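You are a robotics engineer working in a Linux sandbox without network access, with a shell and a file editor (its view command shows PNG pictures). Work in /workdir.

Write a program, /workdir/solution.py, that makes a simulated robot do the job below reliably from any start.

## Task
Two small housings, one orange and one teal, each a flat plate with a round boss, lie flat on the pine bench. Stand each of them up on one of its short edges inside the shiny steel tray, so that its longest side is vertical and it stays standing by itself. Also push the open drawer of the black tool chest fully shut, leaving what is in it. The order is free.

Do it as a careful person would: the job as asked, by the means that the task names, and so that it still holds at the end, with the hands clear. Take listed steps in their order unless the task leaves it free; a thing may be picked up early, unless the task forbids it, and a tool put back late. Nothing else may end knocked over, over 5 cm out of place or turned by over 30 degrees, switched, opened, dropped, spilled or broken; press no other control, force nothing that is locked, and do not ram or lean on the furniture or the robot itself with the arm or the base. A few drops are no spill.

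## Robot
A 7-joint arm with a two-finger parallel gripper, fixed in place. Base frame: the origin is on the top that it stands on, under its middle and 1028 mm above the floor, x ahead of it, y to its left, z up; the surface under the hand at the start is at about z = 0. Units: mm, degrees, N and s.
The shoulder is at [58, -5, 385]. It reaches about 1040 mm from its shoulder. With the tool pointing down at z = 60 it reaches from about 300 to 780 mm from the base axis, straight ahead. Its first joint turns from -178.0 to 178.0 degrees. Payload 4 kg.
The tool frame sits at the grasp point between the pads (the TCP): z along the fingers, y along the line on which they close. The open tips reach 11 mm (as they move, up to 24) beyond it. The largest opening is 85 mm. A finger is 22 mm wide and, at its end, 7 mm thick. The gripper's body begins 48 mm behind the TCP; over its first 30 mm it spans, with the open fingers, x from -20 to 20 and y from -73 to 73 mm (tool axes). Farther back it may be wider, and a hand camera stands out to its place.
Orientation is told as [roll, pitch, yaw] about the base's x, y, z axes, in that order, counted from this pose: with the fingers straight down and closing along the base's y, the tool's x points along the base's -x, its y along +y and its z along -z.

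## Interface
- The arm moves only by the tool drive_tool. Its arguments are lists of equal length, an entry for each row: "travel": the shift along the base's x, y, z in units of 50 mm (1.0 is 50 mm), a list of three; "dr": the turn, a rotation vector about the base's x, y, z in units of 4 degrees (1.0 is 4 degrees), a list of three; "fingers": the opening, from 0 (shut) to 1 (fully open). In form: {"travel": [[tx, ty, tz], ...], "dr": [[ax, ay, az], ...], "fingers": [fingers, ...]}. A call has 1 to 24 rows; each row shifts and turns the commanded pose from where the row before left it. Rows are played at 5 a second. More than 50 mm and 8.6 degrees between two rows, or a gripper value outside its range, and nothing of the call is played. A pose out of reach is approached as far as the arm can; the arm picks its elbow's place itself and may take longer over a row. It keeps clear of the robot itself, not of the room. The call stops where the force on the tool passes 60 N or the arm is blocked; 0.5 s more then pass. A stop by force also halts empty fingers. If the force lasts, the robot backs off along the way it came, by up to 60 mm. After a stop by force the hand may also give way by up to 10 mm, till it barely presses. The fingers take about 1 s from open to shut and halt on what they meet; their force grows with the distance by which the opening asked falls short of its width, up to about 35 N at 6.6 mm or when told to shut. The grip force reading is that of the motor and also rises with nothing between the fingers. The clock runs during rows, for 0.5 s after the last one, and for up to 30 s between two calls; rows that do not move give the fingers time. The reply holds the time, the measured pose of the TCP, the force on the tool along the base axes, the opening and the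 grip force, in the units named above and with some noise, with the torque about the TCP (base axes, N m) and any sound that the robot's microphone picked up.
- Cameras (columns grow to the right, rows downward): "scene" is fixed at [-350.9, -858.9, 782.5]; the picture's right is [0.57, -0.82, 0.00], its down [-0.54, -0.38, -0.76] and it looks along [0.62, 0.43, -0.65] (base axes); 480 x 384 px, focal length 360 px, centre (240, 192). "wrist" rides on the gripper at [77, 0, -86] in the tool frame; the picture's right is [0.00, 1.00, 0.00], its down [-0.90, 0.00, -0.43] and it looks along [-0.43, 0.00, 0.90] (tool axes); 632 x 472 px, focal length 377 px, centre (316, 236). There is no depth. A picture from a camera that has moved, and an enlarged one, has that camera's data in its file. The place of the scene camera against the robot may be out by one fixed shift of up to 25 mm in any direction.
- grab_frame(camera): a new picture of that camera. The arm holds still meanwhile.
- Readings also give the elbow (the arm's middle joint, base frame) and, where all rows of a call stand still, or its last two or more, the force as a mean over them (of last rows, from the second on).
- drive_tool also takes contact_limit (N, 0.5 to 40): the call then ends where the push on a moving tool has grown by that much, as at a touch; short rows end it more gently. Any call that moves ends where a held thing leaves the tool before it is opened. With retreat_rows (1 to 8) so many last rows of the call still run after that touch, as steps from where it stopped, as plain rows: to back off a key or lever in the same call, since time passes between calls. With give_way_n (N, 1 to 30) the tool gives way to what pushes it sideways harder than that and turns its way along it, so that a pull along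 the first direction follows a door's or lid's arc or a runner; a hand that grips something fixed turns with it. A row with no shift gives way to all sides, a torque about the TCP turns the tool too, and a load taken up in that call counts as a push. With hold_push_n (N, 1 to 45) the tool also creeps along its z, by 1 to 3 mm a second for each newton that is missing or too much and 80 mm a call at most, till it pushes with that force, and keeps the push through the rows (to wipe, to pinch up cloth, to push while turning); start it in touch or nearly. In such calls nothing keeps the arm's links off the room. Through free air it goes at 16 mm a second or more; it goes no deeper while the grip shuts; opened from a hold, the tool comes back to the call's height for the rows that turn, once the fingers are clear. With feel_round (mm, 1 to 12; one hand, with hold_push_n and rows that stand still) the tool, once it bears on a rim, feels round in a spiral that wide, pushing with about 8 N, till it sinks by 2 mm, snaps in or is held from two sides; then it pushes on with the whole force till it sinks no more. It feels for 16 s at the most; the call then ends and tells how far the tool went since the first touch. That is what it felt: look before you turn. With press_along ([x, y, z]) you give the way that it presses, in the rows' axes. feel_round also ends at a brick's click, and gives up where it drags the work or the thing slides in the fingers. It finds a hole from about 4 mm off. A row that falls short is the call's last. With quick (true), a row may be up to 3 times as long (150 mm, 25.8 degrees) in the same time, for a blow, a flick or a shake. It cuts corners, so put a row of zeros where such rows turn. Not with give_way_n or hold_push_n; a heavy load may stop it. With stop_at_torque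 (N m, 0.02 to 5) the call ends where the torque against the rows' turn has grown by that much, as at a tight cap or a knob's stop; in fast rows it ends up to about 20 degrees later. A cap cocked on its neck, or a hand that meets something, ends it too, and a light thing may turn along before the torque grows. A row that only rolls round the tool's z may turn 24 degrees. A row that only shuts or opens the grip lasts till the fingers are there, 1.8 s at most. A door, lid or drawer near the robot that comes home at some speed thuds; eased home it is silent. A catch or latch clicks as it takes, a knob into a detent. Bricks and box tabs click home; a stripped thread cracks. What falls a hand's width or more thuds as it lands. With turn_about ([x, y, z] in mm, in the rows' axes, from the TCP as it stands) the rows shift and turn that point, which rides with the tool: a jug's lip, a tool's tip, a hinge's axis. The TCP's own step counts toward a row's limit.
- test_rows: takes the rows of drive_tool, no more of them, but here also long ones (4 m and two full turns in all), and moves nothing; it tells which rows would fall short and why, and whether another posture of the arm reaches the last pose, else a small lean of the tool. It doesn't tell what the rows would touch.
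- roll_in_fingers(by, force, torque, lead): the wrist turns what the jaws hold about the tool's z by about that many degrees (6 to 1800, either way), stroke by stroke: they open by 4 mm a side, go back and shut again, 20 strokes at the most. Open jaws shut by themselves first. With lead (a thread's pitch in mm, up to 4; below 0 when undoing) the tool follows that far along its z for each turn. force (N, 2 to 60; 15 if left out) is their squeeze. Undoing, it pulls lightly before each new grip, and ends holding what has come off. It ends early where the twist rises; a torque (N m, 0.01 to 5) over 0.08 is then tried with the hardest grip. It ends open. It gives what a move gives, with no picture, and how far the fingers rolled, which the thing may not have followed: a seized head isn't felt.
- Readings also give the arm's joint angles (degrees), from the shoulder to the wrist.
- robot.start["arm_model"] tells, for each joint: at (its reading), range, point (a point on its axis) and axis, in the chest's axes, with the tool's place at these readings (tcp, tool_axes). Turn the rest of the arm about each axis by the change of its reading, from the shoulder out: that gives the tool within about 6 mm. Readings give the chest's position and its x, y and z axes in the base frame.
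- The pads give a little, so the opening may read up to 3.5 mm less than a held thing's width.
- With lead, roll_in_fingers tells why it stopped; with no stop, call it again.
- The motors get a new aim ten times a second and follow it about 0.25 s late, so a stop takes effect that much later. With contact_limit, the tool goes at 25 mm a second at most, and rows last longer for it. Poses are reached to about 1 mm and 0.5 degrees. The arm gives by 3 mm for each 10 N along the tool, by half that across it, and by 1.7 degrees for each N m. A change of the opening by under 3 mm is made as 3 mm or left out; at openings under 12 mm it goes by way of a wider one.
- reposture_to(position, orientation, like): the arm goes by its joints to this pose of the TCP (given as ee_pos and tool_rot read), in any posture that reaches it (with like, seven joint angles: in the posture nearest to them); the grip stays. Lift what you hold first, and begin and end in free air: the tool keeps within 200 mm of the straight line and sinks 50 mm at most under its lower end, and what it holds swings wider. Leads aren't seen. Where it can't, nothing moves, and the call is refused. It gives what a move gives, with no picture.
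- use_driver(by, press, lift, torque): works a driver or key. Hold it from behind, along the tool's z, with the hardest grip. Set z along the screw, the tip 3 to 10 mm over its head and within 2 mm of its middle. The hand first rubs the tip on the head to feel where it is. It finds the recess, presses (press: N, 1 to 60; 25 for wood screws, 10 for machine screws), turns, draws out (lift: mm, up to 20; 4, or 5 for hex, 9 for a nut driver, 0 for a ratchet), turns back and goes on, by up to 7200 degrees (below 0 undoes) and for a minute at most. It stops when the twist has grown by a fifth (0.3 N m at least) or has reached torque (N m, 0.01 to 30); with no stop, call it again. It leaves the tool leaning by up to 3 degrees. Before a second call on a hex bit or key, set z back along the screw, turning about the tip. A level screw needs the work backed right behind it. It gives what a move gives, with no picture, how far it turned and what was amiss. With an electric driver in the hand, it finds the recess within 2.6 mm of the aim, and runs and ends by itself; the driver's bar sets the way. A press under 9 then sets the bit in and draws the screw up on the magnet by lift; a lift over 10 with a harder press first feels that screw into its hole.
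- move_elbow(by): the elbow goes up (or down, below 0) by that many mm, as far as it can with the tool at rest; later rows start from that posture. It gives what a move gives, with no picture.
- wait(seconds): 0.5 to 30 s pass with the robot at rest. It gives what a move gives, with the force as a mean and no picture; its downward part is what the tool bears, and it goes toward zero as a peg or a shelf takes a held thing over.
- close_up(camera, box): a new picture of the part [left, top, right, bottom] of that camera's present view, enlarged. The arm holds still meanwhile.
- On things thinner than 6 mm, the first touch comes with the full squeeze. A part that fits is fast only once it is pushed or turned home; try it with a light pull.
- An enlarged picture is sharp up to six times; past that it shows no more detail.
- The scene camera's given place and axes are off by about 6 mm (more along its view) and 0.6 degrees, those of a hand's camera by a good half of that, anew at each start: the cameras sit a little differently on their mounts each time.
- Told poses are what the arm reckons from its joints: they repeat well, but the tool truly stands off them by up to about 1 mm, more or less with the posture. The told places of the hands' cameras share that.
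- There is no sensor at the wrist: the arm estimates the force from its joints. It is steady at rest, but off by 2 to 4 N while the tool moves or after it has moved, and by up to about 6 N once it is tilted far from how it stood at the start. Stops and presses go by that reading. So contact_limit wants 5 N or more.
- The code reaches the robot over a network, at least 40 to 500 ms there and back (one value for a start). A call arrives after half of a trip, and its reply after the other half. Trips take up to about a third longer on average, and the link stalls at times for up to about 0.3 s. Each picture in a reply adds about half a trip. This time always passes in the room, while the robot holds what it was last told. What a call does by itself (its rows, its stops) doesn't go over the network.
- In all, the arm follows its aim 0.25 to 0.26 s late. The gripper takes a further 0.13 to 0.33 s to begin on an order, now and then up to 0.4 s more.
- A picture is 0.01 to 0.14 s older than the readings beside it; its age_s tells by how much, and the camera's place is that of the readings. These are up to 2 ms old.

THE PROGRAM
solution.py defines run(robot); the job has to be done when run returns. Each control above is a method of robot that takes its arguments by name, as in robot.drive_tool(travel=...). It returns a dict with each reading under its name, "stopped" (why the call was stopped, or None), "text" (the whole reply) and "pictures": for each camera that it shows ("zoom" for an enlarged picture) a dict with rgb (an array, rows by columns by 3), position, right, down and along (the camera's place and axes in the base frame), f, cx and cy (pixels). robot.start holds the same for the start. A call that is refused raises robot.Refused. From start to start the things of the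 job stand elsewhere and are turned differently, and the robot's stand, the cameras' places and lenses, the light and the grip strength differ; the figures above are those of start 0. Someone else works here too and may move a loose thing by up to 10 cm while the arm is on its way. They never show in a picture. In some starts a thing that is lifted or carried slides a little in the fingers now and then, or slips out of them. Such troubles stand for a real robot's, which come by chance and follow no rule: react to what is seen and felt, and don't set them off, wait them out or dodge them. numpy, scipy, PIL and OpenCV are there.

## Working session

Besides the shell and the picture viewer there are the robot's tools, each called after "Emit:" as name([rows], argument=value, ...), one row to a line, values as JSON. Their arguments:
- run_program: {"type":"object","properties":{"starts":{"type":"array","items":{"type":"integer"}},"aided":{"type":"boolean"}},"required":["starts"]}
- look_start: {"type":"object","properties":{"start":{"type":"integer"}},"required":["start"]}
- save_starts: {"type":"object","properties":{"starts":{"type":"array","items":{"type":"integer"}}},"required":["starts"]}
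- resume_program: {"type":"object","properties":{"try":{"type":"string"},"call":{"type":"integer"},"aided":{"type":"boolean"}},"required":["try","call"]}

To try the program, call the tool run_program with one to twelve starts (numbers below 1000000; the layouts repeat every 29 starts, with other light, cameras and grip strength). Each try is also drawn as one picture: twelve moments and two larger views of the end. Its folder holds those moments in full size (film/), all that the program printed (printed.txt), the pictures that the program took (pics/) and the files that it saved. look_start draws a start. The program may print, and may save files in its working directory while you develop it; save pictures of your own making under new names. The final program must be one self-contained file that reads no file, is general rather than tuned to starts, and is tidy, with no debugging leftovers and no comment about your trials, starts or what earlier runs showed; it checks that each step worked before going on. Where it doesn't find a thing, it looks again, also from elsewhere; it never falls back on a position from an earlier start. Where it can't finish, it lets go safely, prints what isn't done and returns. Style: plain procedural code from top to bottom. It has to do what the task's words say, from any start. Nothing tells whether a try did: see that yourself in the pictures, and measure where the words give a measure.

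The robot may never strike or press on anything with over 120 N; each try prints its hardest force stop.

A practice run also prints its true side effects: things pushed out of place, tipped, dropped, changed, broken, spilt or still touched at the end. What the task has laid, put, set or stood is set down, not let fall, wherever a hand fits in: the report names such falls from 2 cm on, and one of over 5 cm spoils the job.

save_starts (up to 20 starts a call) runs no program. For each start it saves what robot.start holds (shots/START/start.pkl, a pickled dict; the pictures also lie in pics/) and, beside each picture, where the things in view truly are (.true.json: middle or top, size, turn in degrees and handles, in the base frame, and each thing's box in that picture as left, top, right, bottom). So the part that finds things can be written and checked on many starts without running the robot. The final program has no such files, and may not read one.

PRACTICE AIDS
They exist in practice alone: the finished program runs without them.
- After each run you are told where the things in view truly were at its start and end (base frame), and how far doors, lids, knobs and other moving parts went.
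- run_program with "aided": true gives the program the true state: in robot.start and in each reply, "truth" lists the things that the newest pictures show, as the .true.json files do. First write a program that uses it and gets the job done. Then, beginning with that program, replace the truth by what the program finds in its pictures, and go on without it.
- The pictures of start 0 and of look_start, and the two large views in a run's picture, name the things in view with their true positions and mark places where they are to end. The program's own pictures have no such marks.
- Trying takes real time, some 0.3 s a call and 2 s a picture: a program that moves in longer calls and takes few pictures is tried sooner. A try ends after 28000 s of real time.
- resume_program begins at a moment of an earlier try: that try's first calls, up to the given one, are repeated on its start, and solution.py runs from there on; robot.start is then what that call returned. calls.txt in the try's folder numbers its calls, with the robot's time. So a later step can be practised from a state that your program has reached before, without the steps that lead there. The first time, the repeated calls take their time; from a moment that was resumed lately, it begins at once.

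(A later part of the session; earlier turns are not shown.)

```bash
cd /workdir && cat src/p4_plan.py
```

```text
# ---------------------------------------------------------------- keeping clear

def lattice(low, high, spacing):
    """Points on the faces of a box."""
    axes = [np.linspace(start, end, int((end - start) / spacing) + 2) for start, end in zip(low, high)]
    points = np.array(list(itertools.product(*axes)))
    return points[box_distance(points, low, high) > -1e-6]


def hand_spheres(opening, grip):
    """Centres in the tool frame and radii of spheres on the hand and on the housing in this grip."""
    finger = np.vstack([lattice(low, high, spacing)
                        for (low, high), spacing in zip(finger_boxes(opening), (13, 19, 16, 20))])
    camera = [(x, y, z) for x, z in CAMERA_OUTLINE for y in (-22.0, -7.0, 7.0, 22.0)]
    fittings = np.vstack([camera] + [lattice(low, high, 25) for low, high in HAND_BOXES])
    parts = [(finger, 0.0), (finger * [1, -1, 1], 0.0), (fittings, 2.0),
             ([(0.0, 0.0, z) for z in (-110.0, -135.0, -160.0)], 43.0),
             ([(0.0, 0.0, z) for z in (-195.0, -225.0, -255.0, -285.0)], 54.0)]
    if grip is not None:
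        parts.append((grip[0] + lattice(-PLATE_HALF, HOUSING_HIGH, 25) @ grip[1].T, 4.0))
    return (np.vstack([centres for centres, _ in parts]),
            np.concatenate([np.full(len(centres), radius) for centres, radius in parts]))


def clutter_distance(points):
    if world["clutter"] is None:
        return points[..., 2] - PLAN_LEVELS[-1]
    cells = np.clip(np.rint((points[..., :2] - PLAN_AXIS[0]) / PLAN_CELL), 0, len(PLAN_AXIS) - 1).astype(int)
    aside = world["clutter"][cells[..., 0], cells[..., 1]]
    above = np.maximum(points[..., 2:] - PLAN_LEVELS - 5.0, 0.0)
    return np.sqrt((aside**2 + above**2).min(axis=-1))


def obstacle_distance(points, skip=None):
    """Distance from all that stands on the bench, less the doubt about where it stands."""
    distances = [furniture_distance(points) - 15.0, clutter_distance(points) - 3.0]
    distances += [box_distance(points, low, high) - 3.0 for low, high in STAND_BOXES]
    if world["tray"] is not None:
        local = to_frame(world["tray"], points)
        wall = np.maximum(box_distance(local[..., :2], -TRAY_HALF, TRAY_HALF),
                          -rim_distance(local[..., 0], local[..., 1]) - 4.0)
        distances.append(np.hypot(np.maximum(wall, 0.0), np.maximum(local[..., 2] - TRAY_RIM, 0.0)) - 3.0)
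    for colour, (middle, axes) in world["housings"].items():
        if colour != skip:
            distances.append(box_distance((points - middle) @ axes, -PLATE_HALF, HOUSING_HIGH) - 5.0)
    return np.min(distances, axis=0)


def column_distance(points):
    """Distance from the robot's own column, up to its shoulder."""
    offset = points - arm["points"][1]
    offset[..., 2] = np.maximum(offset[..., 2], 0.0)
    return np.linalg.norm(offset, axis=-1) - COLUMN_RADIUS


def hand_clearance(tcps, tools, opening, grip=None, skip=None, tip_floor=-100.0):
    """Room round the hand in each pose; the finger tips and their load may go down to tip_floor."""
    centres, radii = hand_spheres(opening, grip)
    floor = np.where(centres[:, 2] > -25.0, tip_floor, max(tip_floor, 3.0))
    rooms = [np.zeros(0)]
    for first in range(0, len(tcps), 100):
        batch = slice(first, first + 100)
        points = tcps[batch, None] + centres @ tools[batch].transpose(0, 2, 1)
        room = np.min([obstacle_distance(points, skip), column_distance(points), points[..., 2] - floor], axis=0)
        rooms.append((room - radii).min(axis=1))
    return np.concatenate(rooms)


def arm_clearance(postures):
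    """Room round the upper arm and the forearm in each posture."""
    joints = forward(postures)[2]
    share = np.linspace(0.0, 1.0, 8)[:, None]
    upper = joints[:, None, 1] + share[1:] * (joints[:, None, 3] - joints[:, None, 1])
    fore = joints[:, None, 3] + share * (joints[:, None, 5] - joints[:, None, 3])
    points = np.concatenate([upper, fore], axis=1)
    room = np.min([obstacle_distance(points), points[..., 2], CEILING - points[..., 2]], axis=0)
    return np.minimum(room.min(axis=1), column_distance(fore).min(axis=1)) - ARM_RADIUS


def transit_clearance(postures):
    tcps, tools = forward(postures)[:2]
    hand = hand_clearance(tcps, tools, arm["opening"], world["grip"], tip_floor=20.0)
    return np.minimum(hand, arm_clearance(postures))


# ---------------------------------------------------------------- planning

def joint_distance(change):
    return np.linalg.norm(change * [1.0, 1.0, 0.7, 0.8, 0.6, 0.6, 0.5], axis=-1)


def effort(origin, postures):
    """What it costs to swing from one posture to each of the others: the joints' way and the tool's."""
    tcps = np.array([forward(origin + (postures - origin) * share)[0] for share in np.linspace(0.0, 1.0, 7)])
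    return 0.03 * joint_distance(postures - origin) + 0.012 * np.linalg.norm(np.diff(tcps, axis=0), axis=2).sum(axis=0)


def plan_route(goal):
    """Postures that lead to the goal with room to spare, or None."""
    start = posture_now()
    margin = min(20.0, transit_clearance(np.array([start, goal])).min() - 2.0)

    def passable(origin, end):
        steps = np.linspace(0.0, 1.0, int(joint_distance(end - origin) / 2.5) + 3)[1:-1, None]
        return all(transit_clearance(origin + (end - origin) * part).min() > margin
                   for part in (steps[len(steps) // 2 % 5::5], steps) if len(part))

    if passable(start, goal):
        return [goal]
    random = np.random.default_rng(int(arm["reply"]["t"] * 10))
    shares = np.clip(random.uniform(-0.3, 1.3, (500, 1)), 0.0, 1.0)
    spread = random.uniform(0.1, 1.0, (500, 1)) * [25, 25, 15, 25, 30, 35, 30]
    detours = start + (goal - start) * shares + spread * (random.normal(size=(500, 7)) - [0, 0.7, 0, 0, 0, 0, 0])
    detours[:, 1:4] += np.clip(random.uniform(-0.7, 1.0, (500, 1)), 0.0, 1.0) * (TUCKED_ELBOW - detours[:, 1:4])
    detours = detours[joint_margin(detours) > JOINT_MARGIN]
    nodes = np.vstack([start, goal, detours[transit_clearance(detours) > margin + 15.0]])
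    tcps = forward(nodes)[0]
    costs = joint_distance(nodes[:, None] - nodes) + 0.2 * np.linalg.norm(tcps[:, None] - tcps, axis=-1) + 10.0
    costs[0, 1] = costs[1, 0] = np.inf
    checked = {}
    for tries in range(1000):
        lengths, previous = csgraph.dijkstra(costs, indices=1, return_predecessors=True)
        if np.isinf(lengths[0]):
            break
        path = [0]
        while path[-1] != 1:
            path.append(previous[path[-1]])
        for edge in zip(path, path[1:]):
            if edge not in checked:
                checked[edge] = passable(nodes[edge[0]], nodes[edge[1]])
            if not checked[edge]:
                costs[edge] = costs[edge[::-1]] = np.inf
                costs[[node for node in edge if node > 1]] += 3.0 + tries / 40.0
                break
        else:
            return list(nodes[path[1:]])
    return None


def plan_strokes(starts, ends, tools, merits):
    """Score, start posture and end pose of the straight tool moves that the arm can make, best first."""
    chosen = np.argsort(-merits)[:250]
    chosen = chosen[np.isfinite(merits[chosen])]
    if not len(chosen):
        return []
    postures, index = find_postures(starts[chosen], tools[chosen])
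    index = chosen[index]
    if not len(index):
        return []
    onward, margin, room = postures, joint_margin(postures), arm_clearance(postures)
    for share in (0.34, 0.67, 1.0):
        onward, reached = converge(onward, starts[index] + share * (ends - starts)[index], tools[index], 3)
        margin = np.minimum(margin, joint_margin(onward) * reached)
        room = np.minimum(room, arm_clearance(onward))
    scores = merits[index] + 0.25 * np.minimum(margin, 30.0) + 0.15 * np.minimum(room, 50.0)
    scores -= effort(posture_now(), postures)
    return [(scores[row], postures[row], (ends[index[row]], tools[index[row]])) for row in np.argsort(-scores)
            if margin[row] > JOINT_MARGIN and room[row] > 5.0]


def plan_descents(tcps, tools, merits, opening, grip=None, skip=None):
    """The ways to come straight down to one of these poses, best first."""
    above = tcps + HOVER
    room = hand_clearance(tcps, tools, opening, grip, skip)
    for tcp, tool in world["blocked"]:
        room[(np.linalg.norm(tcps - tcp, axis=1) < 8.0) & (np.abs(tools - tool).max(axis=(1, 2)) < 0.2)] = 0.0
    fits = room > 0.0
    room_above = hand_clearance(above[fits], tools[fits], opening if skip is None else FULL_OPENING, grip)
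    room[fits] = np.minimum(room[fits], room_above - 3.0)
    return plan_strokes(above, tcps, tools, np.where(room > 0.0, merits + np.minimum(room, 15.0), -np.inf))


def grip_options(pose):
    """TCPs, tool axes and widths of the ways to grip a resting housing."""
    middle, axes = pose
    top = housing_points(pose)[:, 2].max()
    lowest = max(floor_height(middle) + 1.7, top - 28.0)
    holds = [(axes[:, 1], middle, 2 * PLATE_HALF[1], lowest),
             (axes[:, 0], middle, 2 * PLATE_HALF[0], lowest),
             (axes[:, 2], middle + axes[:, 2] * (BOSS_TOP - PLATE_HALF[2]) / 2, BOSS_TOP + PLATE_HALF[2], lowest)]
    if axes[2, 2] > 0.9:
        holds += [(axes[:, side], middle, 2 * BOSS_RADIUS, middle[2] + PLATE_HALF[2] + 1.5) for side in (0, 1)]
    options = []
    for (across, centre, width, height), side, tilt in itertools.product(holds, (90.0, -90.0), GRIP_TILTS):
        if abs(across[2]) > 0.3 or (tilt and width == 2 * BOSS_RADIUS):
            continue
        heading = np.degrees(np.arctan2(across[1], across[0])) + side
        tool = tool_axes(heading, tilt)
        corner = tool @ [-PAD_HALF * np.clip(tilt / 30.0, -1.0, 1.0), 0.0, tip_reach(width)]
        toward_hand = turn("z", heading)[:, 0] * -np.sign(tilt) * GRIP_OFFSET * (abs(tilt) > 30.0)
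        options.append((np.r_[centre[:2], height] + toward_hand - corner, tool, width))
    return options


def plan_setting(grip, poses, merits, opening):
    """The ways to set a housing in this grip down in one of the poses, best first."""
    tools = np.array([axes for _, axes in poses]) @ grip[1].T
    tcps = np.array([middle for middle, _ in poses]) - tools @ grip[0]
    downward = tools[:, 2, 2] < -0.45
    return plan_descents(tcps[downward], tools[downward], np.array(merits)[downward], opening, grip)


def plan_uprighting(grip, width):
    """The ways to stand a housing in this grip in the tray: at its far end first, then apart."""
    if abs(grip[1][1, 0]) > 0.5:
        return []
    inmates = [middle for middle, _ in world["housings"].values() if floor_height(middle) > 0.0]
    poses, merits = [], []
    for x, y in itertools.product((-45.0, -33.0, 0.0, 33.0, 45.0), (-18.0, 0.0, 18.0)):
        middle = from_frame(world["tray"], [x, y, TRAY_FLOOR + PLATE_HALF[0]])
        farther = np.hypot(*from_frame(world["tray"], [x, 0.0, 0.0])[:2]) - np.hypot(*world["tray"][:2])
        merit = 0.15 * np.linalg.norm(middle - inmates[0]) if inmates else 0.15 * abs(x) + 0.1 * farther
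        for yaw, end in itertools.product(np.arange(0.0, 360.0, 15.0), (90.0, -90.0)):
            poses.append((middle, turn("z", world["tray"][2] + yaw) @ turn("y", end)))
            merits.append(merit - 0.05 * abs(y))
    return plan_setting(grip, poses, merits, width + 2 * RELEASE_GAP)


def grip_kind(grip, width):
    """What grips have in common that stand a housing up with the same pose of the hand."""
    length = grip[1][:, 0] * np.sign(grip[1][2, 0])
    return width, round(length[0], 2), round(length[2], 2)


def plan_uprightings(pose):
    """For each kind of grip on a housing in this pose: such a grip, and the ways to stand it up."""
    grips = [(in_tool(pose, tcp, tool), width) for tcp, tool, width in grip_options(pose)]
    kinds = {grip_kind(grip, width): grip for grip, width in grips}
    return {kind: (grip, plan_uprighting(grip, kind[0])) for kind, grip in kinds.items()}


def levelled(pose):
    """A housing's pose when it has settled on its nearest face, on the bench under the base origin."""
    face = max(np.vstack([pose[1].T, -pose[1].T]), key=lambda axis: axis[2])
    axes = Rotation.align_vectors([[0.0, 0.0, 1.0]], [face])[0].as_matrix() @ pose[1]
    return np.array([0.0, 0.0, -housing_points((np.zeros(3), axes))[:, 2].min()]), axes


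def staging_poses(pose):
    """Poses on open bench in which a housing can be gripped to be stood up, and their merits."""
    rest = levelled(pose)
    spots, spot_merits = [], []
    for bearing, radius in itertools.product(np.arange(-90.0, 91.0, 7.5), np.arange(290.0, 541.0, 50.0)):
        middle = from_frame((*arm["points"][1][:2], bearing), rest[0] + [radius, 0.0, 0.0])
        room, way = obstacle_distance(middle[None])[0], np.linalg.norm(middle - pose[0])
        if room > 50.0 and way > 20.0 and floor_height(middle) == 0.0:
            merit = 0.1 * min(room, 120.0) - 0.02 * (way + np.hypot(*(middle[:2] - world["tray"][:2])))
            spots += [(middle, turn("z", yaw) @ rest[1]) for yaw in range(0, 360, 20)]
            spot_merits += [merit] * 18
    poses, merits = [pose], [-100.0]
    for (width, _, _), (grip, settings) in plan_uprightings(rest).items():
        if spots and settings:
            for score, _, end in plan_setting(grip, spots, spot_merits, width + 2 * FINGER_GAPS[0])[:60]:
                poses.append(from_tool(grip, *end))
                merits.append(score + 0.5 * settings[0][0])
    return poses, merits


def plan_grips(colour):
    """Ways to take a housing, best first: those that can stand it in the tray, and the others."""
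    pose = world["housings"].pop(colour)
    uprightings = plan_uprightings(pose)
    world["housings"][colour] = pose
    direct, others = [], []
    for (tcp, tool, width), gap in itertools.product(grip_options(pose), FINGER_GAPS):
        settings = uprightings[grip_kind(in_tool(pose, tcp, tool), width)][1]
        scores, postures = (np.array([way[part] for way in settings]) for part in (0, 1))
        for score, posture, _ in plan_descents(tcp[None], tool[None], gap, width + 2 * gap, skip=colour)[:3]:
            if settings:
                score += (scores + effort(posture_now(), postures) - 1.5 * effort(posture, postures)).max()
            else:
                score += 15.0 * (width != 2 * BOSS_RADIUS) + 15.0 * abs(tool[2, 2])
            (direct if settings else others).append((score, posture, (tcp, tool, width, gap)))
    return [sorted(ways, key=lambda way: -way[0]) for ways in (direct, others)]


def plan_views(target, distance, headings, leans, stride):
    """Ways to see a target from two places stride apart, best first."""
    tools, starts, ends, merits = [], [], [], []
    for heading, lean in itertools.product(headings, leans):
        tool = tool_axes(heading, lean + CAMERA_LEAN)
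        tcp = target - tool_axes(heading, lean + 6.0)[:, 2] * distance - tool @ CAMERA_IN_TOOL
        for side in (-0.5, 0.5):
            tools.append(tool)
            starts.append(tcp + side * stride * tool[:, 1])
            ends.append(tcp - side * stride * tool[:, 1])
            merits.append(-0.2 * abs(lean - leans[0]))
    tools, starts, ends = np.array(tools), np.array(starts), np.array(ends)
    room = np.minimum(*(hand_clearance(tcps, tools, arm["opening"], world["grip"]) for tcps in (starts, ends)))
    return plan_strokes(starts, ends, tools, np.where(room > 25.0, merits, -np.inf))


def plan_push():
    """Ways to push the drawer shut by its handle with the finger tips, best first."""
    chest = world["chest"]
    inward = turn("z", chest[2])[:, 0]
    tools, ends, merits = [], [], []
    for along, swerve, tilt in itertools.product((70.0, 105.0, 155.0), (0.0, 12.0, 24.0, 35.0), (60.0, 68.0, 76.0)):
        tool = tool_axes(chest[2] - swerve, tilt)
        axis = from_frame(chest, [HANDLE_X, -along, HANDLE_Z])
        tools.append(tool)
        ends.append(axis - tool[:, 2] * (HANDLE_RADIUS + tip_reach(0.0)))
        merits.append(0.2 * tilt - 0.1 * swerve + 0.02 * along)
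    tools, ends = np.array(tools), np.array(ends)
    starts = ends - inward * (world["drawer"] + PUSH_RUN_UP)
    room = hand_clearance(starts, tools, 0.0)
    opening, world["drawer"] = world["drawer"], 0.0
    for share in (0.0, 0.5):
        room = np.minimum(room, hand_clearance(starts + (1 - share) * opening * inward, tools, 0.0))
    ways = plan_strokes(starts, ends, tools, np.where(room > 5.0, merits, -np.inf))
    world["drawer"] = opening
    return ways
```

```bash
cd /workdir && cat src/p3_vision.py
```

```text
# ---------------------------------------------------------------- the hand's shape

def tip_reach(opening):
    """How far the finger tips stand out beyond the TCP."""
    return np.sqrt(57.0**2 - (opening / 2.0 - 5.5) ** 2) - 33.0


def finger_boxes(opening):
    """Pad, finger, knuckle and outer link on the tool's +y side."""
    tip, side = tip_reach(opening), opening / 2.0
    return [((-PAD_HALF, side, tip - 38), (PAD_HALF, side + 7, tip)),
            ((-9, side + 7, tip - 38), (9, side + 13, tip - 7)),
            ((-15, side, tip - 58), (15, side + 31, tip - 39)),
            ((-19, 10, -92), (19, 61 + opening / 7.0, tip - 58))]


# ---------------------------------------------------------------- pictures

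def project(view, points):
    """Pixel places of points, and their depths."""
    offset = np.asarray(points, float) - view["position"]
    depth = offset @ view["along"]
    across = np.stack([offset @ view["right"], offset @ view["down"]], axis=-1)
    centre = [view["cx"] - 0.5, view["cy"] - 0.5]
    return centre + view["f"] * across / np.maximum(depth, 5.0)[..., None], depth


def cast(view, pixel, height):
    """The point at this height that a pixel shows."""
    ray = (view["along"] + (pixel[0] + 0.5 - view["cx"]) / view["f"] * view["right"]
           + (pixel[1] + 0.5 - view["cy"]) / view["f"] * view["down"])
    return view["position"] + ray * (height - view["position"][2]) / min(ray[2], -1e-3)


def sample(view, layer, points):
    """Values of a picture's layer at points; 0 outside the picture."""
    pixels, depth = project(view, points)
    values = ndimage.map_coordinates(view[layer], [pixels[..., 1], pixels[..., 0]], order=1)
    return np.where(depth > 20.0, values, 0.0)


def shown_share(views, points):
    return np.max([sample(view, "open", points) for view in views], axis=0).mean()


def step_across(view, layer, pairs):
    """By how much a layer is greater at the first points than at the second, where both show."""
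    values = sample(view, layer, pairs)
    return (values[0] - values[1]) * sample(view, "open", pairs).min(axis=0)


def paint(mask, view, points):
    """Mark the picture of the convex body that the points span."""
    pixels = np.rint(project(view, points)[0]).astype(np.int32)
    cv2.fillConvexPoly(mask, cv2.convexHull(pixels), 1)


def ramp(values, low, high):
    return np.clip((values - low) / (high - low), 0.0, 1.0)


def analyse(picture, hand=None):
    """Add layers to a picture: what is open to view, bright, bench, orange or teal."""
    view = dict(picture, picture=picture, hand=hand)
    red, green, blue = cv2.split(cv2.GaussianBlur(view["rgb"].astype(np.float32), (0, 0), 0.8))
    value = np.maximum(np.maximum(red, green), np.maximum(blue, 1.0))
    hidden = np.zeros(value.shape, np.uint8)
    if hand is not None:
        tcp, tool, opening = hand
        view["position"] = picture["position"] + tool @ arm["camera_shift"]
        for (low, high), side in itertools.product(finger_boxes(opening), (1, -1)):
            paint(hidden, view, tcp + corners(low, high) * [1, side, 1] @ tool.T)
        hidden = cv2.dilate(hidden, np.ones((9, 9), np.uint8))
    view["open"] = 1.0 - hidden.astype(np.float32)

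    warmth = ((red + green) / 2.0 - blue) / value
    redness = (red - green) / value
    woody = (warmth > 0.1) & (np.abs(redness - 0.08) < 0.12) & (value > 90.0)
    level = np.median(value[woody]) if woody.any() else 200.0
    usual_warmth = np.percentile(warmth[woody], 65) if woody.any() else 0.2
    least_warmth = np.clip(usual_warmth - 0.115, 0.06, 0.18) * (1.0 - 0.7 * ramp(value, 245.0, 254.0))
    wood = (ramp(warmth - least_warmth, -0.03, 0.03) * ramp(value / level, 0.35, 0.55)
            * ramp(-redness, -0.3, -0.22) * ramp(redness, -0.14, -0.08))
    glare = ramp(np.minimum(np.minimum(red, green), blue), 235.0, 248.0)
    view["wood"] = (wood - (1.0 - wood) * (1.0 - glare)) * view["open"]
    view["taken"] = np.where(view["wood"] < -0.3, 1.0, -1.0).astype(np.float32) * view["open"]
    view["bright"] = ramp(value / level, 0.15, 0.85)
    usual_redness = np.median(redness[woody]) if woody.any() else 0.08
    orange = (red - green - 0.3 * (red - blue)) / (value + 30.0) - 0.42 * usual_redness
    crimson = (redness > 0.35) & (red - green > 0.88 * (red - blue))
    teal = (green - red) / (value + 30.0) + 0.7 * usual_redness
    view["orange"] = (ramp(orange, 0.0, 0.07) * ~crimson).astype(np.float32)
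    view["teal"] = ramp(teal, 0.1, 0.22) * (np.abs(green - blue) < 0.8 * (green - red))
    view["wood"] *= 1.0 - np.maximum(view["orange"], view["teal"])
    view["layers"] = {colour: np.dstack([red, green, blue, view[colour], view["open"]]).astype(np.float32)
                      for colour in COLOURS}
    return view


def calibrate_camera(views):
    """Work out from the edges of the open pads where the hand's camera truly sits."""
    tip, side = tip_reach(FULL_OPENING), FULL_OPENING / 2.0
    edges = [((PAD_HALF, side + 1.2, tip - back), (0, 1, 0)) for back in range(6, 36, 3)]
    edges += [((-PAD_HALF, side, tip - back), (-1.5, 0, 0)) for back in range(6, 36, 3)]
    edges += [((x, side, tip), (0, 0, 1.5)) for x in range(-6, 7, 2)]
    edges += [((PAD_HALF, side + y, tip - 37.5), (0, 0, 1)) for y in range(2, 7)]
    points, brighter = (np.vstack([part, part * [1, -1, 1]]) for part in np.array(edges, float).swapaxes(0, 1))

    def contrast(shift, gap):
        pairs = np.stack([points + gap * brighter, points - gap * brighter]) - shift
        values = sum(sample(view, "bright", view["hand"][0] + pairs @ view["hand"][1].T) for view in views)
        return (values[0] - values[1]).sum()

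    shift = max(itertools.product(np.arange(-7.5, 7.6, 1.5), repeat=3), key=lambda trial: contrast(trial, 1.5))
    arm["camera_shift"] = arm["camera_shift"] + climb(lambda trial: contrast(trial, 0.4), shift, [0.6] * 3, 3)


def look(robot):
    reply = robot.grab_frame(camera="wrist")
    dbg_truth(reply, True) #DBG
    return analyse(reply["pictures"]["wrist"], (*read_pose(arm["reply"]), arm["reply"]["width"]))


def ground_grid(axis, height):
    x, y = np.meshgrid(axis, axis, indexing="ij")
    return np.stack([x, y, np.full_like(x, height)], axis=-1)


def wood_plan(views, axis, height):
    """Seen from above at this height: 1 where the views show bench, -1 where something else."""
    grid = ground_grid(axis, height)
    shown = np.array([sample(view, "wood", grid) for view in views])
    plan = shown.sum(axis=0) / np.maximum(np.abs(shown).sum(axis=0), 1.0)
    plan[box_distance(grid, *STAND_BOXES[0]) < 40.0] = 0.0
    return plan.astype(np.float32)


def match_plan(plan, axis, pattern, radius, yaws):
    """Best score and frame for a pattern, a function of x and y that gives the plan's values."""
    cell = axis[1] - axis[0]
    count = int(radius / cell)
    patch = ground_grid(np.arange(-count, count + 1) * cell, 0.0)
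    best = (-np.inf, None)
    for yaw in yaws:
        local = to_frame((0.0, 0.0, yaw), patch)
        kernel = pattern(local[..., 0], local[..., 1]).astype(np.float32)
        scores = cv2.filter2D(plan, -1, kernel / np.abs(kernel).sum(), borderType=cv2.BORDER_CONSTANT)
        row, column = np.unravel_index(scores.argmax(), scores.shape)
        if scores[row, column] > best[0]:
            best = (scores[row, column], np.array([axis[row], axis[column], yaw]))
    return best


def climb(score, guess, steps, rounds):
    """Maximise a score by trying each neighbour on a grid that gets finer."""
    best = np.array(guess, float)
    moves = np.array(list(itertools.product((0, -1, 1), repeat=len(best)))) * steps
    for level in range(rounds):
        for _ in range(4):
            trials = best + moves / 2**level
            choice = int(np.argmax([score(trial) for trial in trials]))
            best = trials[choice]
            if choice == 0:
                break
    return best


# ---------------------------------------------------------------- the tray

def rim_distance(x, y):
    """Signed distance from the tray's outline, in its own frame."""
    beyond_x = np.abs(x) - TRAY_HALF[0] + TRAY_ROUNDING
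    beyond_y = np.abs(y) - TRAY_HALF[1] + TRAY_ROUNDING
    return (np.hypot(np.maximum(beyond_x, 0.0), np.maximum(beyond_y, 0.0))
            + np.minimum(np.maximum(beyond_x, beyond_y), 0.0) - TRAY_ROUNDING)


def rim_points(outward):
    bearing = np.radians(np.arange(2.0, 360.0, 4.0))
    way = np.stack([np.cos(bearing), np.sin(bearing)], axis=1)
    points = way * 80.0
    for _ in range(8):
        points -= way * (rim_distance(*points.T) - outward)[:, None]
    return np.column_stack([points, np.full(len(points), TRAY_RIM)])


def rim_clarity(views, frame):
    """How clearly the tray's rim, where it shows, parts steel from bench in this frame."""
    pairs = from_frame(frame, np.stack([rim_points(6.0), rim_points(-6.0)]))
    wood = np.hstack([sample(view, "wood", pairs) * sample(view, "open", pairs).min(axis=0) for view in views])
    return (10.0 + (wood[0] - wood[1]).sum()) / (10.0 + np.abs(wood).sum())


def fit_tray(views, frame):
    """The tray's frame near a guess."""
    def contrast(trial):
        return sum(step_across(view, "wood", from_frame(trial, rings)).sum() for view in views)

    for gap, step in ((9.0, 4.0), (2.5, 2.0)):
        rings = np.stack([rim_points(gap), rim_points(-gap - 1.0)])
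        frame = climb(contrast, frame, [step, step, step * 0.7], 3)
    return frame


def find_tray(views, known):
    """The tray's frame, or None; it is sought round its known place, if there is one."""
    def pattern(x, y):
        distance = rim_distance(x, y)
        return ((distance > 2) & (distance < 20)) * 1.0 - (distance < -2) * np.where(distance > -20, 1.0, 0.3)

    axis = PLAN_AXIS[::2]
    plan = wood_plan(views, axis, TRAY_RIM)
    plan[furniture_distance(ground_grid(axis, 20.0)) < 0.0] = 0.0
    if known is not None:
        plan[np.linalg.norm(to_frame(known, ground_grid(axis, 0.0)), axis=-1) > 250.0] = 0.0
    frame = fit_tray(views, match_plan(plan, axis, pattern, 130.0, np.arange(0.0, 180.0, 6.0))[1])
    shown = shown_share(views, from_frame(frame, rim_points(0.0)))
    return frame if shown > 0.75 and rim_clarity(views, frame) > 0.6 else None


# ---------------------------------------------------------------- the chest

def chest_pattern(drawer):
    """The bench round the near corner of the chest and of its drawer, and along the wall."""
    def pattern(x, y):
        tongue = np.maximum(PANEL_X - drawer - x, y - DRAWER_SIDE_Y)
        outside = np.minimum(np.minimum(np.maximum(-x, y), tongue), WALL_X - x)
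        near = (y > -250.0) & (y < 500.0) & (x < WALL_X + 100.0)
        return near * np.sign(outside) * np.where(np.abs(outside) < 70.0, 1.0, 0.25 * (outside < 200.0))
    return pattern


def find_chest(views, scene):
    """The chest's rough frame and how far its drawer is out; no frame if it does not show."""
    axis = np.arange(-1400.0, 1400.1, 12.0)
    plan = wood_plan(views, axis, 5.0)
    plan = np.where(plan != 0.0, plan, 0.5 * wood_plan([scene], axis, 5.0))
    yaw = match_plan(plan, axis, chest_pattern(DRAWER_TRAVEL / 2), 680.0, np.arange(0.0, 360.0, 4.0))[1][2]
    trials = [(*match_plan(plan, axis, chest_pattern(drawer), 680.0, yaw + np.arange(-4.0, 4.1, 1.0)), drawer)
              for drawer in np.arange(0.0, DRAWER_TRAVEL, 20.0)]
    score, frame, drawer = max(trials, key=lambda trial: trial[0])
    return (frame, drawer) if score > 0.6 else (None, 0.0)


def chest_probes():
    """Pairs of a bright and a dark point on the chest's body, and on its drawer when shut."""
    body, drawer = [], []
    for y in np.arange(-450.0, -40.0, 15.0):
        for gap in (-1.25 * HANDLE_RADIUS, 1.25 * HANDLE_RADIUS):
            body += [[(HANDLE_X, y, z), (HANDLE_X + gap, y, z + gap)] for z in UPPER_HANDLES_Z]
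            drawer.append([(HANDLE_X, y, HANDLE_Z), (HANDLE_X + gap, y, HANDLE_Z + gap)])
        drawer.append([(PANEL_X - 3.0, y, PANEL_FOOT - 3.0), (PANEL_X, y, PANEL_FOOT + 5.0)])
    for z, x in itertools.product(UPPER_HANDLES_Z, (-18.0, -23.0, -28.0)):
        body.append([(x, DRAWER_SIDE_Y - 13.0, z), (x, DRAWER_SIDE_Y + 2.0, z)])
    body += [[(x, 6.0, 0.0), (x, 0.0, 6.0)] for x in np.arange(10.0, 200.0, 12.0)]
    return np.swapaxes(body, 0, 1), np.swapaxes(drawer, 0, 1)


def fit_chest(views, frame):
    """Chest frame, drawer opening and contrast, from views of the front; the guess may be rough."""
    body_pairs, drawer_pairs = chest_probes()

    def probes(trial):
        body, front, side, yaw = trial
        pairs = np.concatenate([body_pairs + [body, side, 0], drawer_pairs + [front, side, 0]], axis=1)
        return from_frame(frame + [0.0, 0.0, yaw], pairs)

    def contrast(trial):
        return sum(step_across(view, "bright", probes(trial)).sum() for view in views)

    starts = []
    for yaw in (-3.0, -1.5, 0.0, 1.5, 3.0):
        body = max(np.arange(-48.0, 49.0, 4.0), key=lambda x: contrast([x, -DRAWER_TRAVEL, 0.0, yaw]))
        front = max(body - np.arange(0.0, DRAWER_TRAVEL, 4.0), key=lambda x: contrast([body, x, 0.0, yaw]))
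        side = max(np.arange(-60.0, 61.0, 4.0), key=lambda y: contrast([body, front, y, yaw]))
        starts.append([body, front, side, yaw])
    body, front, side, yaw = best = climb(contrast, max(starts, key=contrast), [3.0, 3.0, 3.0, 0.6], 3)
    origin = from_frame(frame + [0.0, 0.0, yaw], [body, side, 0.0])
    seen = sum(sample(view, "open", probes(best)[0]).sum() for view in views)
    return np.r_[origin[:2], frame[2] + yaw], body - front, contrast(best) / max(seen, 200.0)


def furniture_distance(points):
    """Distance from the chest with its drawer and handles, and from the wall with what hangs on it."""
    if world["chest"] is None:
        return np.full(points.shape[:-1], np.inf)
    local = to_frame(world["chest"], points)
    front = HANDLE_X - HANDLE_RADIUS
    far = 3000.0
    boxes = [((0, -far, -far), (far, 0, CHEST_HEIGHT)),
             ((front, -far, 110), (0, DRAWER_SIDE_Y, CHEST_HEIGHT - 30)),
             ((front - world["drawer"], -far, -far), (0, DRAWER_SIDE_Y, PANEL_TOP))]
    boxes += [(corner, (far, far, far)) for corner in WALL_CORNERS]
    return np.min([box_distance(local, low, high) for low, high in boxes], axis=0)


# ---------------------------------------------------------------- the housings

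def ring(radius, height):
    bearing = np.radians(np.arange(0.0, 360.0, 18.0))
    return np.column_stack([radius * np.cos(bearing), radius * np.sin(bearing), np.full(len(bearing), height)])


def rounded_plate():
    outward = corners([0, 0, 0], [1, 1, 1])[1:]
    corner = PLATE_HALF + PLATE_ROUNDING * (outward / np.linalg.norm(outward, axis=1, keepdims=True) - 1.0)
    return np.vstack([corner * signs for signs in corners([-1, -1, -1], [1, 1, 1])])


PLATE = rounded_plate()
BOSS = np.vstack([ring(BOSS_RADIUS, PLATE_HALF[2]), ring(BOSS_RADIUS, BOSS_TOP)])
HOLE = ring(HOLE_RADIUS, BOSS_TOP)


def housing_points(pose):
    return pose[0] + np.vstack([PLATE, BOSS]) @ pose[1].T


def find_blobs(view, colour):
    """Middle pixel and area of each patch of a colour that is brighter than a reflection."""
    mask = ((view[colour] * view["open"] > 0.6) & (view["bright"] > 0.2)).astype(np.uint8)
    mask = cv2.morphologyEx(cv2.morphologyEx(mask, cv2.MORPH_CLOSE, np.ones((3, 3))), cv2.MORPH_OPEN, np.ones((5, 5)))
    _, _, stats, middles = cv2.connectedComponentsWithStats(mask)
    return zip(middles[1:], stats[1:, cv2.CC_STAT_AREA])


def hull_sides(view, pose, part):
    """First corner, run and outward normal of each side of the picture of a housing's part."""
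    pixels = project(view, pose[0] + part @ pose[1].T)[0]
    hull = pixels[cv2.convexHull(pixels.astype(np.float32), returnPoints=False)[:, 0]]
    runs = np.roll(hull, -1, axis=0) - hull
    return hull, runs, runs[:, ::-1] * [1.0, -1.0] / (np.linalg.norm(runs, axis=1, keepdims=True) + 1e-9)


def pixels_outside(pixels, sides):
    hull, _, normals = sides
    return (pixels @ normals.T - (hull * normals).sum(axis=1)).max(axis=1)


def pixels_along(sides, count):
    """Evenly spread pixels on a hull's rim, and the outward normals there."""
    hull, runs, normals = sides
    ends = np.cumsum(np.r_[0.0, np.linalg.norm(runs, axis=1) + 1e-9])
    places = np.interp((np.arange(count) + 0.5) / count * ends[-1], ends, np.arange(len(ends)))
    side = places.astype(int)
    return hull[side] + runs[side] * (places - side)[:, None], normals[side]


def moved(pose, change):
    """A pose after a shift and a turn about its middle, given as six numbers."""
    return pose[0] + change[:3], Rotation.from_rotvec(change[3:], degrees=True).as_matrix() @ pose[1]


def rough_poses(views, colour, poses, shifts, count):
    """The few of these poses, each at the best of the shifts, whose rims enclose the colour best."""
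    trials = []
    for pose in poses:
        scores = 0.0
        for view in views:
            pixels, normals = pixels_along(hull_sides(view, pose, PLATE), 60)
            middles = project(view, pose[0] + shifts)[0] - project(view, pose[0])[0]
            for gap in (-5.0, -2.0, 2.0, 5.0):
                probes = (middles[:, None] + pixels + gap * normals).astype(np.float32)
                scores -= np.sign(gap) * cv2.remap(view[colour], probes, None, cv2.INTER_LINEAR).sum(axis=1)
        trials.append((scores.max(), (pose[0] + shifts[scores.argmax()], pose[1])))
    return [pose for _, pose in sorted(trials, key=lambda trial: -trial[0])[:count]]


def rim_match(view, colour, pose, gap):
    """How sharply a picture shows a housing's edges in this pose, and what share of its rim it shows."""
    plate, boss, hole = (hull_sides(view, pose, part) for part in (PLATE, BOSS, HOLE))
    pixels, normals = (np.vstack(part) for part in
                       zip(pixels_along(plate, 100), pixels_along(boss, 30), pixels_along(hole, 20)))
    probes = pixels + np.array([-gap - 2.0, -gap, gap, gap + 2.0])[:, None, None] * normals
    deep, inner, outer, far = cv2.remap(view["layers"][colour], probes.astype(np.float32), None, cv2.INTER_LINEAR)
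    edge = np.sqrt(np.linalg.norm((inner - outer)[:, :3], axis=1) / 100.0 + 0.01)
    rim = np.clip(1.5 * (deep - far)[:, 3], 0.0, 1.0)
    sight = view["position"] - pose[0]
    facing = ramp(sight @ pose[1][:, 2] / np.linalg.norm(sight), 0.2, 0.4)
    weights = np.r_[rim[:100] + 0.1 * deep[:100, 3], np.maximum(rim, 0.5 * facing * deep[:, 3])[100:130],
                    1.5 * facing * (far[:, 3] * (outer[:, 1] > inner[:, 1]))[130:]]
    sharpness = (weights @ edge + 0.3 * gap * (inner - outer)[:130, 3].sum()) / 100.0
    bare = np.r_[pixels_outside(pixels[:100], boss), pixels_outside(pixels[100:130], plate)] > 1.0
    shown = bare & (far[:130, 4] > 0.5)
    return sharpness, np.array([rim[:130][shown].sum(), shown.sum()])


def fit_rim(views, colour, starts, freedom):
    """The pose near one of the starts whose edges show best, their sharpness and the rim's share."""
    def blur(steps, start, gap):
        pose = moved(start, steps @ freedom)
        return 1e-4 * steps @ steps - sum(rim_match(view, colour, pose, gap)[0] for view in views)

    fits = []
    for start in starts:
        steps = np.zeros(len(freedom))
        for gap in (2.5, 1.0):
            simplex = steps + 0.6 * gap * np.eye(len(steps) + 1, len(steps), -1)
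            fit = optimize.minimize(blur, steps, (start, gap), "Nelder-Mead",
                                    options={"initial_simplex": simplex, "xatol": 0.1, "fatol": 2e-3})
            steps = fit.x
        fits.append((fit.fun, moved(start, steps @ freedom)))
    least_blur, pose = min(fits, key=lambda fit: fit[0])
    matched, shown = sum(rim_match(view, colour, pose, 1.0)[1] for view in views)
    return pose, matched / max(shown, 40.0) * (1.0 - 0.1 * least_blur / len(views)) / 1.1


def floor_height(point):
    if world["tray"] is not None and rim_distance(*to_frame(world["tray"], point)[:2]) < 0.0:
        return TRAY_FLOOR
    return 0.0


def fit_resting(views, colour, pixel):
    """Likeliest pose of a housing that the first view shows at this pixel, and how sure that is."""
    def starts(rest, count):
        height = -housing_points((np.zeros(3), rest))[:, 2].min()
        middle = cast(views[0], pixel, height + floor_height(cast(views[0], pixel, height)))
        poses = [(middle, turn("z", yaw) @ rest) for yaw in range(0, 180 if rest[2, 2] ** 2 > 0.99 else 360, 12)]
        return rough_poses(views, colour, poses, GROUND_SHIFTS, count)

    trials = []
    for axis, angle, rarity in FACE_RESTS:
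        pose, share = fit_rim(views, colour, starts(turn(axis, angle), 2), ON_THE_GROUND)
        trials.append((pose, share - rarity * (floor_height(pose[0]) == 0.0)))
    DBG["trials"] = [round(float(t[1]), 2) for t in trials] #DBG
    if 0.5 < max(share for _, share in trials) < 0.8 and len(views) > 1:
        leaning = [starts(turn(axis, angle), 1)[0] for axis in "xy" for angle in (20, 45, 70, 110, 135, 160)]
        pose, share = fit_rim(views, colour, rough_poses(views, colour, leaning, np.zeros((1, 3)), 4), ANY_WAY)
        if housing_points(pose)[:, 2].min() > -5.0:
            trials.append((pose, share - 0.2))
        DBG["trials"].append(round(float(share) - .2, 2)) #DBG
    return max(trials, key=lambda trial: trial[1])


def fit_held(view, colour, expected):
    """Likeliest pose of a housing that may have slid between the pads, and how sure that is."""
    pivot = view["hand"][1][:, 1]
    across = np.cross(pivot, expected[0] - view["position"])
    across /= np.linalg.norm(across)
    deeper = np.cross(across, pivot)
    starts = [expected]
    for angle in (-12.0, -4.0, 4.0, 12.0):
        poses = [moved(expected, np.r_[depth * deeper, angle * pivot]) for depth in np.arange(-12.0, 16.1, 2.0)]
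        starts += rough_poses([view], colour, poses, np.arange(-16.0, 16.1, 0.8)[:, None] * across, 1)
    freedom = linalg.block_diag([0.5 * across, 0.5 * pivot, 2.0 * deeper], 3.0 * pivot)
    return fit_rim([view], colour, starts, freedom)
```

```bash
cd /workdir && cat src/p3b_track.py src/p6_debug.py build.sh odd.sh
```

```text
# ---------------------------------------------------------------- keeping track

def track_tray(views):
    """Find the tray anew, unless the views miss its place."""
    known = world["tray"]
    if known is None or shown_share(views, from_frame(known, rim_points(0.0))) > 0.7:
        frame = find_tray(views, known)
        world["tray"] = known if frame is None else frame
        if frame is not None: report("tray", world["tray"], rim_clarity(views, frame)) #DBG


def housing_sightings(views, colour):
    """For each spot on the open bench with a patch of a housing's colour and size: views and pixel."""
    patches = []
    for view in views:
        for pixel, area in find_blobs(view, colour):
            spot = cast(view, pixel, 15.0)
            size = area * (project(view, spot)[1] / view["f"]) ** 2
            if 400.0 < size < 7000.0 and furniture_distance(spot) > 0.0 and np.hypot(*spot[:2]) < 950.0:
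                patches.append((area, spot, view, pixel))
    patches.sort(key=lambda patch: -patch[0])
    sightings = []
    while patches:
        _, spot, _, pixel = patches[0]
        near = [np.linalg.norm(patch[1] - spot) < 35.0 for patch in patches]
        seers = {id(patch[2]): patch[2] for patch, is_near in zip(patches, near) if is_near}
        sightings.append((list(seers.values())[:3], pixel))
        patches = [patch for patch, is_near in zip(patches, near) if not is_near]
    return sightings


def track_housing(views, colour):
    """Find a housing anew; doubt or forget it if the views show its place without it."""
    fits = []
    for seers, pixel in housing_sightings(views, colour):
        pose, score = fit_resting(seers, colour, pixel)
        fits.append((pose, score * ramp(shown_share(seers, housing_points(pose)), 0.3, 0.9)))
    pose, score = max(fits, key=lambda fit: fit[1], default=(None, 0.0))
    report(colour, pose, score, *sorted(t[1] for t in fits)[:-1]) #DBG
    known = world["housings"].get(colour)
    if score > GOOD_FIT:
        world["housings"][colour], world["last_place"][colour] = pose, pose[0]
        world["unsure"].discard(colour)
    elif known is not None and shown_share(views, housing_points(known)) > 0.9:
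        world["unsure"].add(colour)
        if max(sample(view, colour, housing_points(known)).mean() for view in views) < 0.25:
            del world["housings"][colour]
    elif known is None and score > FAIR_FIT:
        world["last_place"][colour] = pose[0]


def map_clutter(views):
    """Carve the free space out of the ground plan: what a view sees the bench through is free."""
    solid = True
    heights = np.zeros((len(PLAN_AXIS), len(PLAN_AXIS)))
    for level in PLAN_LEVELS:
        grid = ground_grid(PLAN_AXIS, level)
        taken = np.array([sample(view, "taken", grid) for view in views])
        solid = solid & (taken.min(axis=0) > -0.5)
        if level == PLAN_LEVELS[0]:
            solid = ndimage.binary_opening(solid, np.ones((2, 2)), border_value=1)
            seen_taken = solid & ((taken > 0.5).sum(axis=0) > 1)
        heights[solid] = level + 5.0
    if world["heights"] is not None:
        heights = np.where(seen_taken & (world["heights"] == 0), heights, np.minimum(heights, world["heights"]))
    grid = ground_grid(PLAN_AXIS, 5.0)
    if world["tray"] is not None:
        local = to_frame(world["tray"], grid)
        heights[rim_distance(local[..., 0], local[..., 1]) < 16.0] = 0.0
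    for middle, axes in world["housings"].values():
        heights[box_distance((grid - middle) @ axes, -PLATE_HALF, HOUSING_HIGH) < 14.0] = 0.0
    heights[np.minimum(furniture_distance(grid), box_distance(grid, *STAND_BOXES[0])) < 14.0] = 0.0
    world["heights"] = heights
    world["clutter"] = np.stack([ndimage.distance_transform_edt(heights < level) * PLAN_CELL - PLAN_CELL / 2
                                 for level in PLAN_LEVELS], axis=-1).clip(0.0).astype(np.float32)


def observe(views):
    """Bring what is known of the bench up to date."""
    track_tray(views)
    for colour in COLOURS:
        if colour != world["held"]:
            track_housing(views, colour)
    map_clutter(views)


def stands_in_tray(colour):
    pose = world["housings"].get(colour)
    if pose is None or world["tray"] is None or colour in world["unsure"] or abs(pose[1][2, 0]) < 0.985:
        return False
    local = to_frame(world["tray"], housing_points(pose))
    return rim_distance(local[:, 0], local[:, 1]).max() < -3.0
DBG = {"truth": {}, "log": [], "lines": []} #DBG
def dbg(*a): #DBG
    DBG["lines"].append(" ".join(str(x) for x in (f"{arm['reply']['t']:.0f}", *a))); open("log.txt", "w").write("\n".join(DBG["lines"]) + "\n") #DBG
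def dbg_end(): #DBG
    import pickle; pickle.dump(DBG["log"], open("log.pkl", "wb")) #DBG
def dbg_truth(reply, keep=False): #DBG
    if keep: #DBG
        DBG["log"].append(dict(t=arm["reply"]["t"], truth=reply.get("truth"), hand=(*read_pose(arm["reply"]), arm["reply"]["width"]), shift=arm["camera_shift"], q=posture_now(), world={k: (dict(v) if k == "housings" else v) for k, v in world.items() if k not in ("heights", "clutter")})); dbg_end() #DBG
    for t in reply.get("truth") or []: #DBG
        if "top" not in t: DBG["truth"][t["name"]] = t #DBG
def dbg_start(robot): #DBG
    np.set_printoptions(suppress=True, linewidth=200) #DBG
    dbg_truth(robot.start) #DBG
def report(name, pose, *rest): #DBG
    T = DBG["truth"]; rest = [round(float(r), 2) if isinstance(r, (float, np.floating)) else r for r in rest] #DBG
    if pose is None: return #DBG
    if name in COLOURS: #DBG
        t = T.get(name + " printed housing"); kind = ["stand", "edge", "flat"][int(np.abs(pose[1][2]).argmax())] + ("-down" if pose[1][2, 2] < -0.9 else "") #DBG
        c = pose[0] + 3 * pose[1][:, 2] #DBG
        if t: dbg(name, kind, "err", np.round(c - t["centre"], 1), round((np.degrees(np.arctan2(pose[1][1, 0], pose[1][0, 0])) - t["yaw"] + 90) % 180 - 90, 1), "tilt", t["tilt"], round(np.degrees(np.arccos(np.clip(pose[1][2, 2], -1, 1))), 1), *rest) #DBG
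        else: dbg(name, kind, np.round(c), *rest) #DBG
    elif name == "tray": #DBG
        t = T.get("screw tray") #DBG
        dbg(name, *(("err", np.round(pose[:2] - t["centre"][:2], 1), round((pose[2] - t["yaw"] + 90) % 180 - 90, 1)) if t else (np.round(pose),)), *rest) #DBG
    else: #DBG
        t = T.get("tool chest tape drawer") #DBG
        if t: #DBG
            h = from_frame(pose, [HANDLE_X - rest[0], -328, HANDLE_Z]) #DBG
            dbg(name, "err", np.round((h - t["handles"][0]) @ turn("z", pose[2]), 1), round((pose[2] - np.degrees(np.arctan2(-t["axis"][1], -t["axis"][0])) + 180) % 360 - 180, 1), "now", t["now"], *rest) #DBG
        else: dbg(name, np.round(pose), *rest) #DBG
def dbg_route(route): #DBG
    if not route or not world["held"]: return () #DBG
    q = np.vstack([np.linspace(a, b, 20) for a, b in zip([posture_now()] + route, route)]); p = forward(q)[0] #DBG
    DBG.setdefault("carries", []).append((p, world["tray"], world["chest"])); import pickle; pickle.dump(DBG["carries"], open("carries.pkl", "wb")) #DBG
    return ("carry top", round(p[:, 2].max()), "len", round(np.linalg.norm(np.diff(p, axis=0), axis=1).sum()), "direct", round(np.linalg.norm(p[0] - p[-1]))) #DBG
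cat src/p1_head.py src/p2_arm.py src/p3_vision.py src/p3b_track.py src/p4_plan.py src/p5_job.py src/p6_debug.py > dev.py
if [ "$1" = final ]; then grep -v '#DBG' dev.py > solution.py; else cp dev.py solution.py; fi
for d in "$@"; do echo "== $d"; grep -E "ROUND|take|LOST|REFUSED|not |no way|SLID|set |touch|route None|STOP|push|rim 0\.[0-6]" $d/log.txt | grep -v "left the tool" | sed -E 's/route ([0-9]+) \[[^]]*\]/r\1/; s/; the commanded pose.*//; s/  +/ /g; s/ ?\[ ?/ [/g; s/\.0\b//g; s/\. / /g; s/\.\]/]/g' | cut -c1-200 | tr '\n' '|' ; echo; done
```

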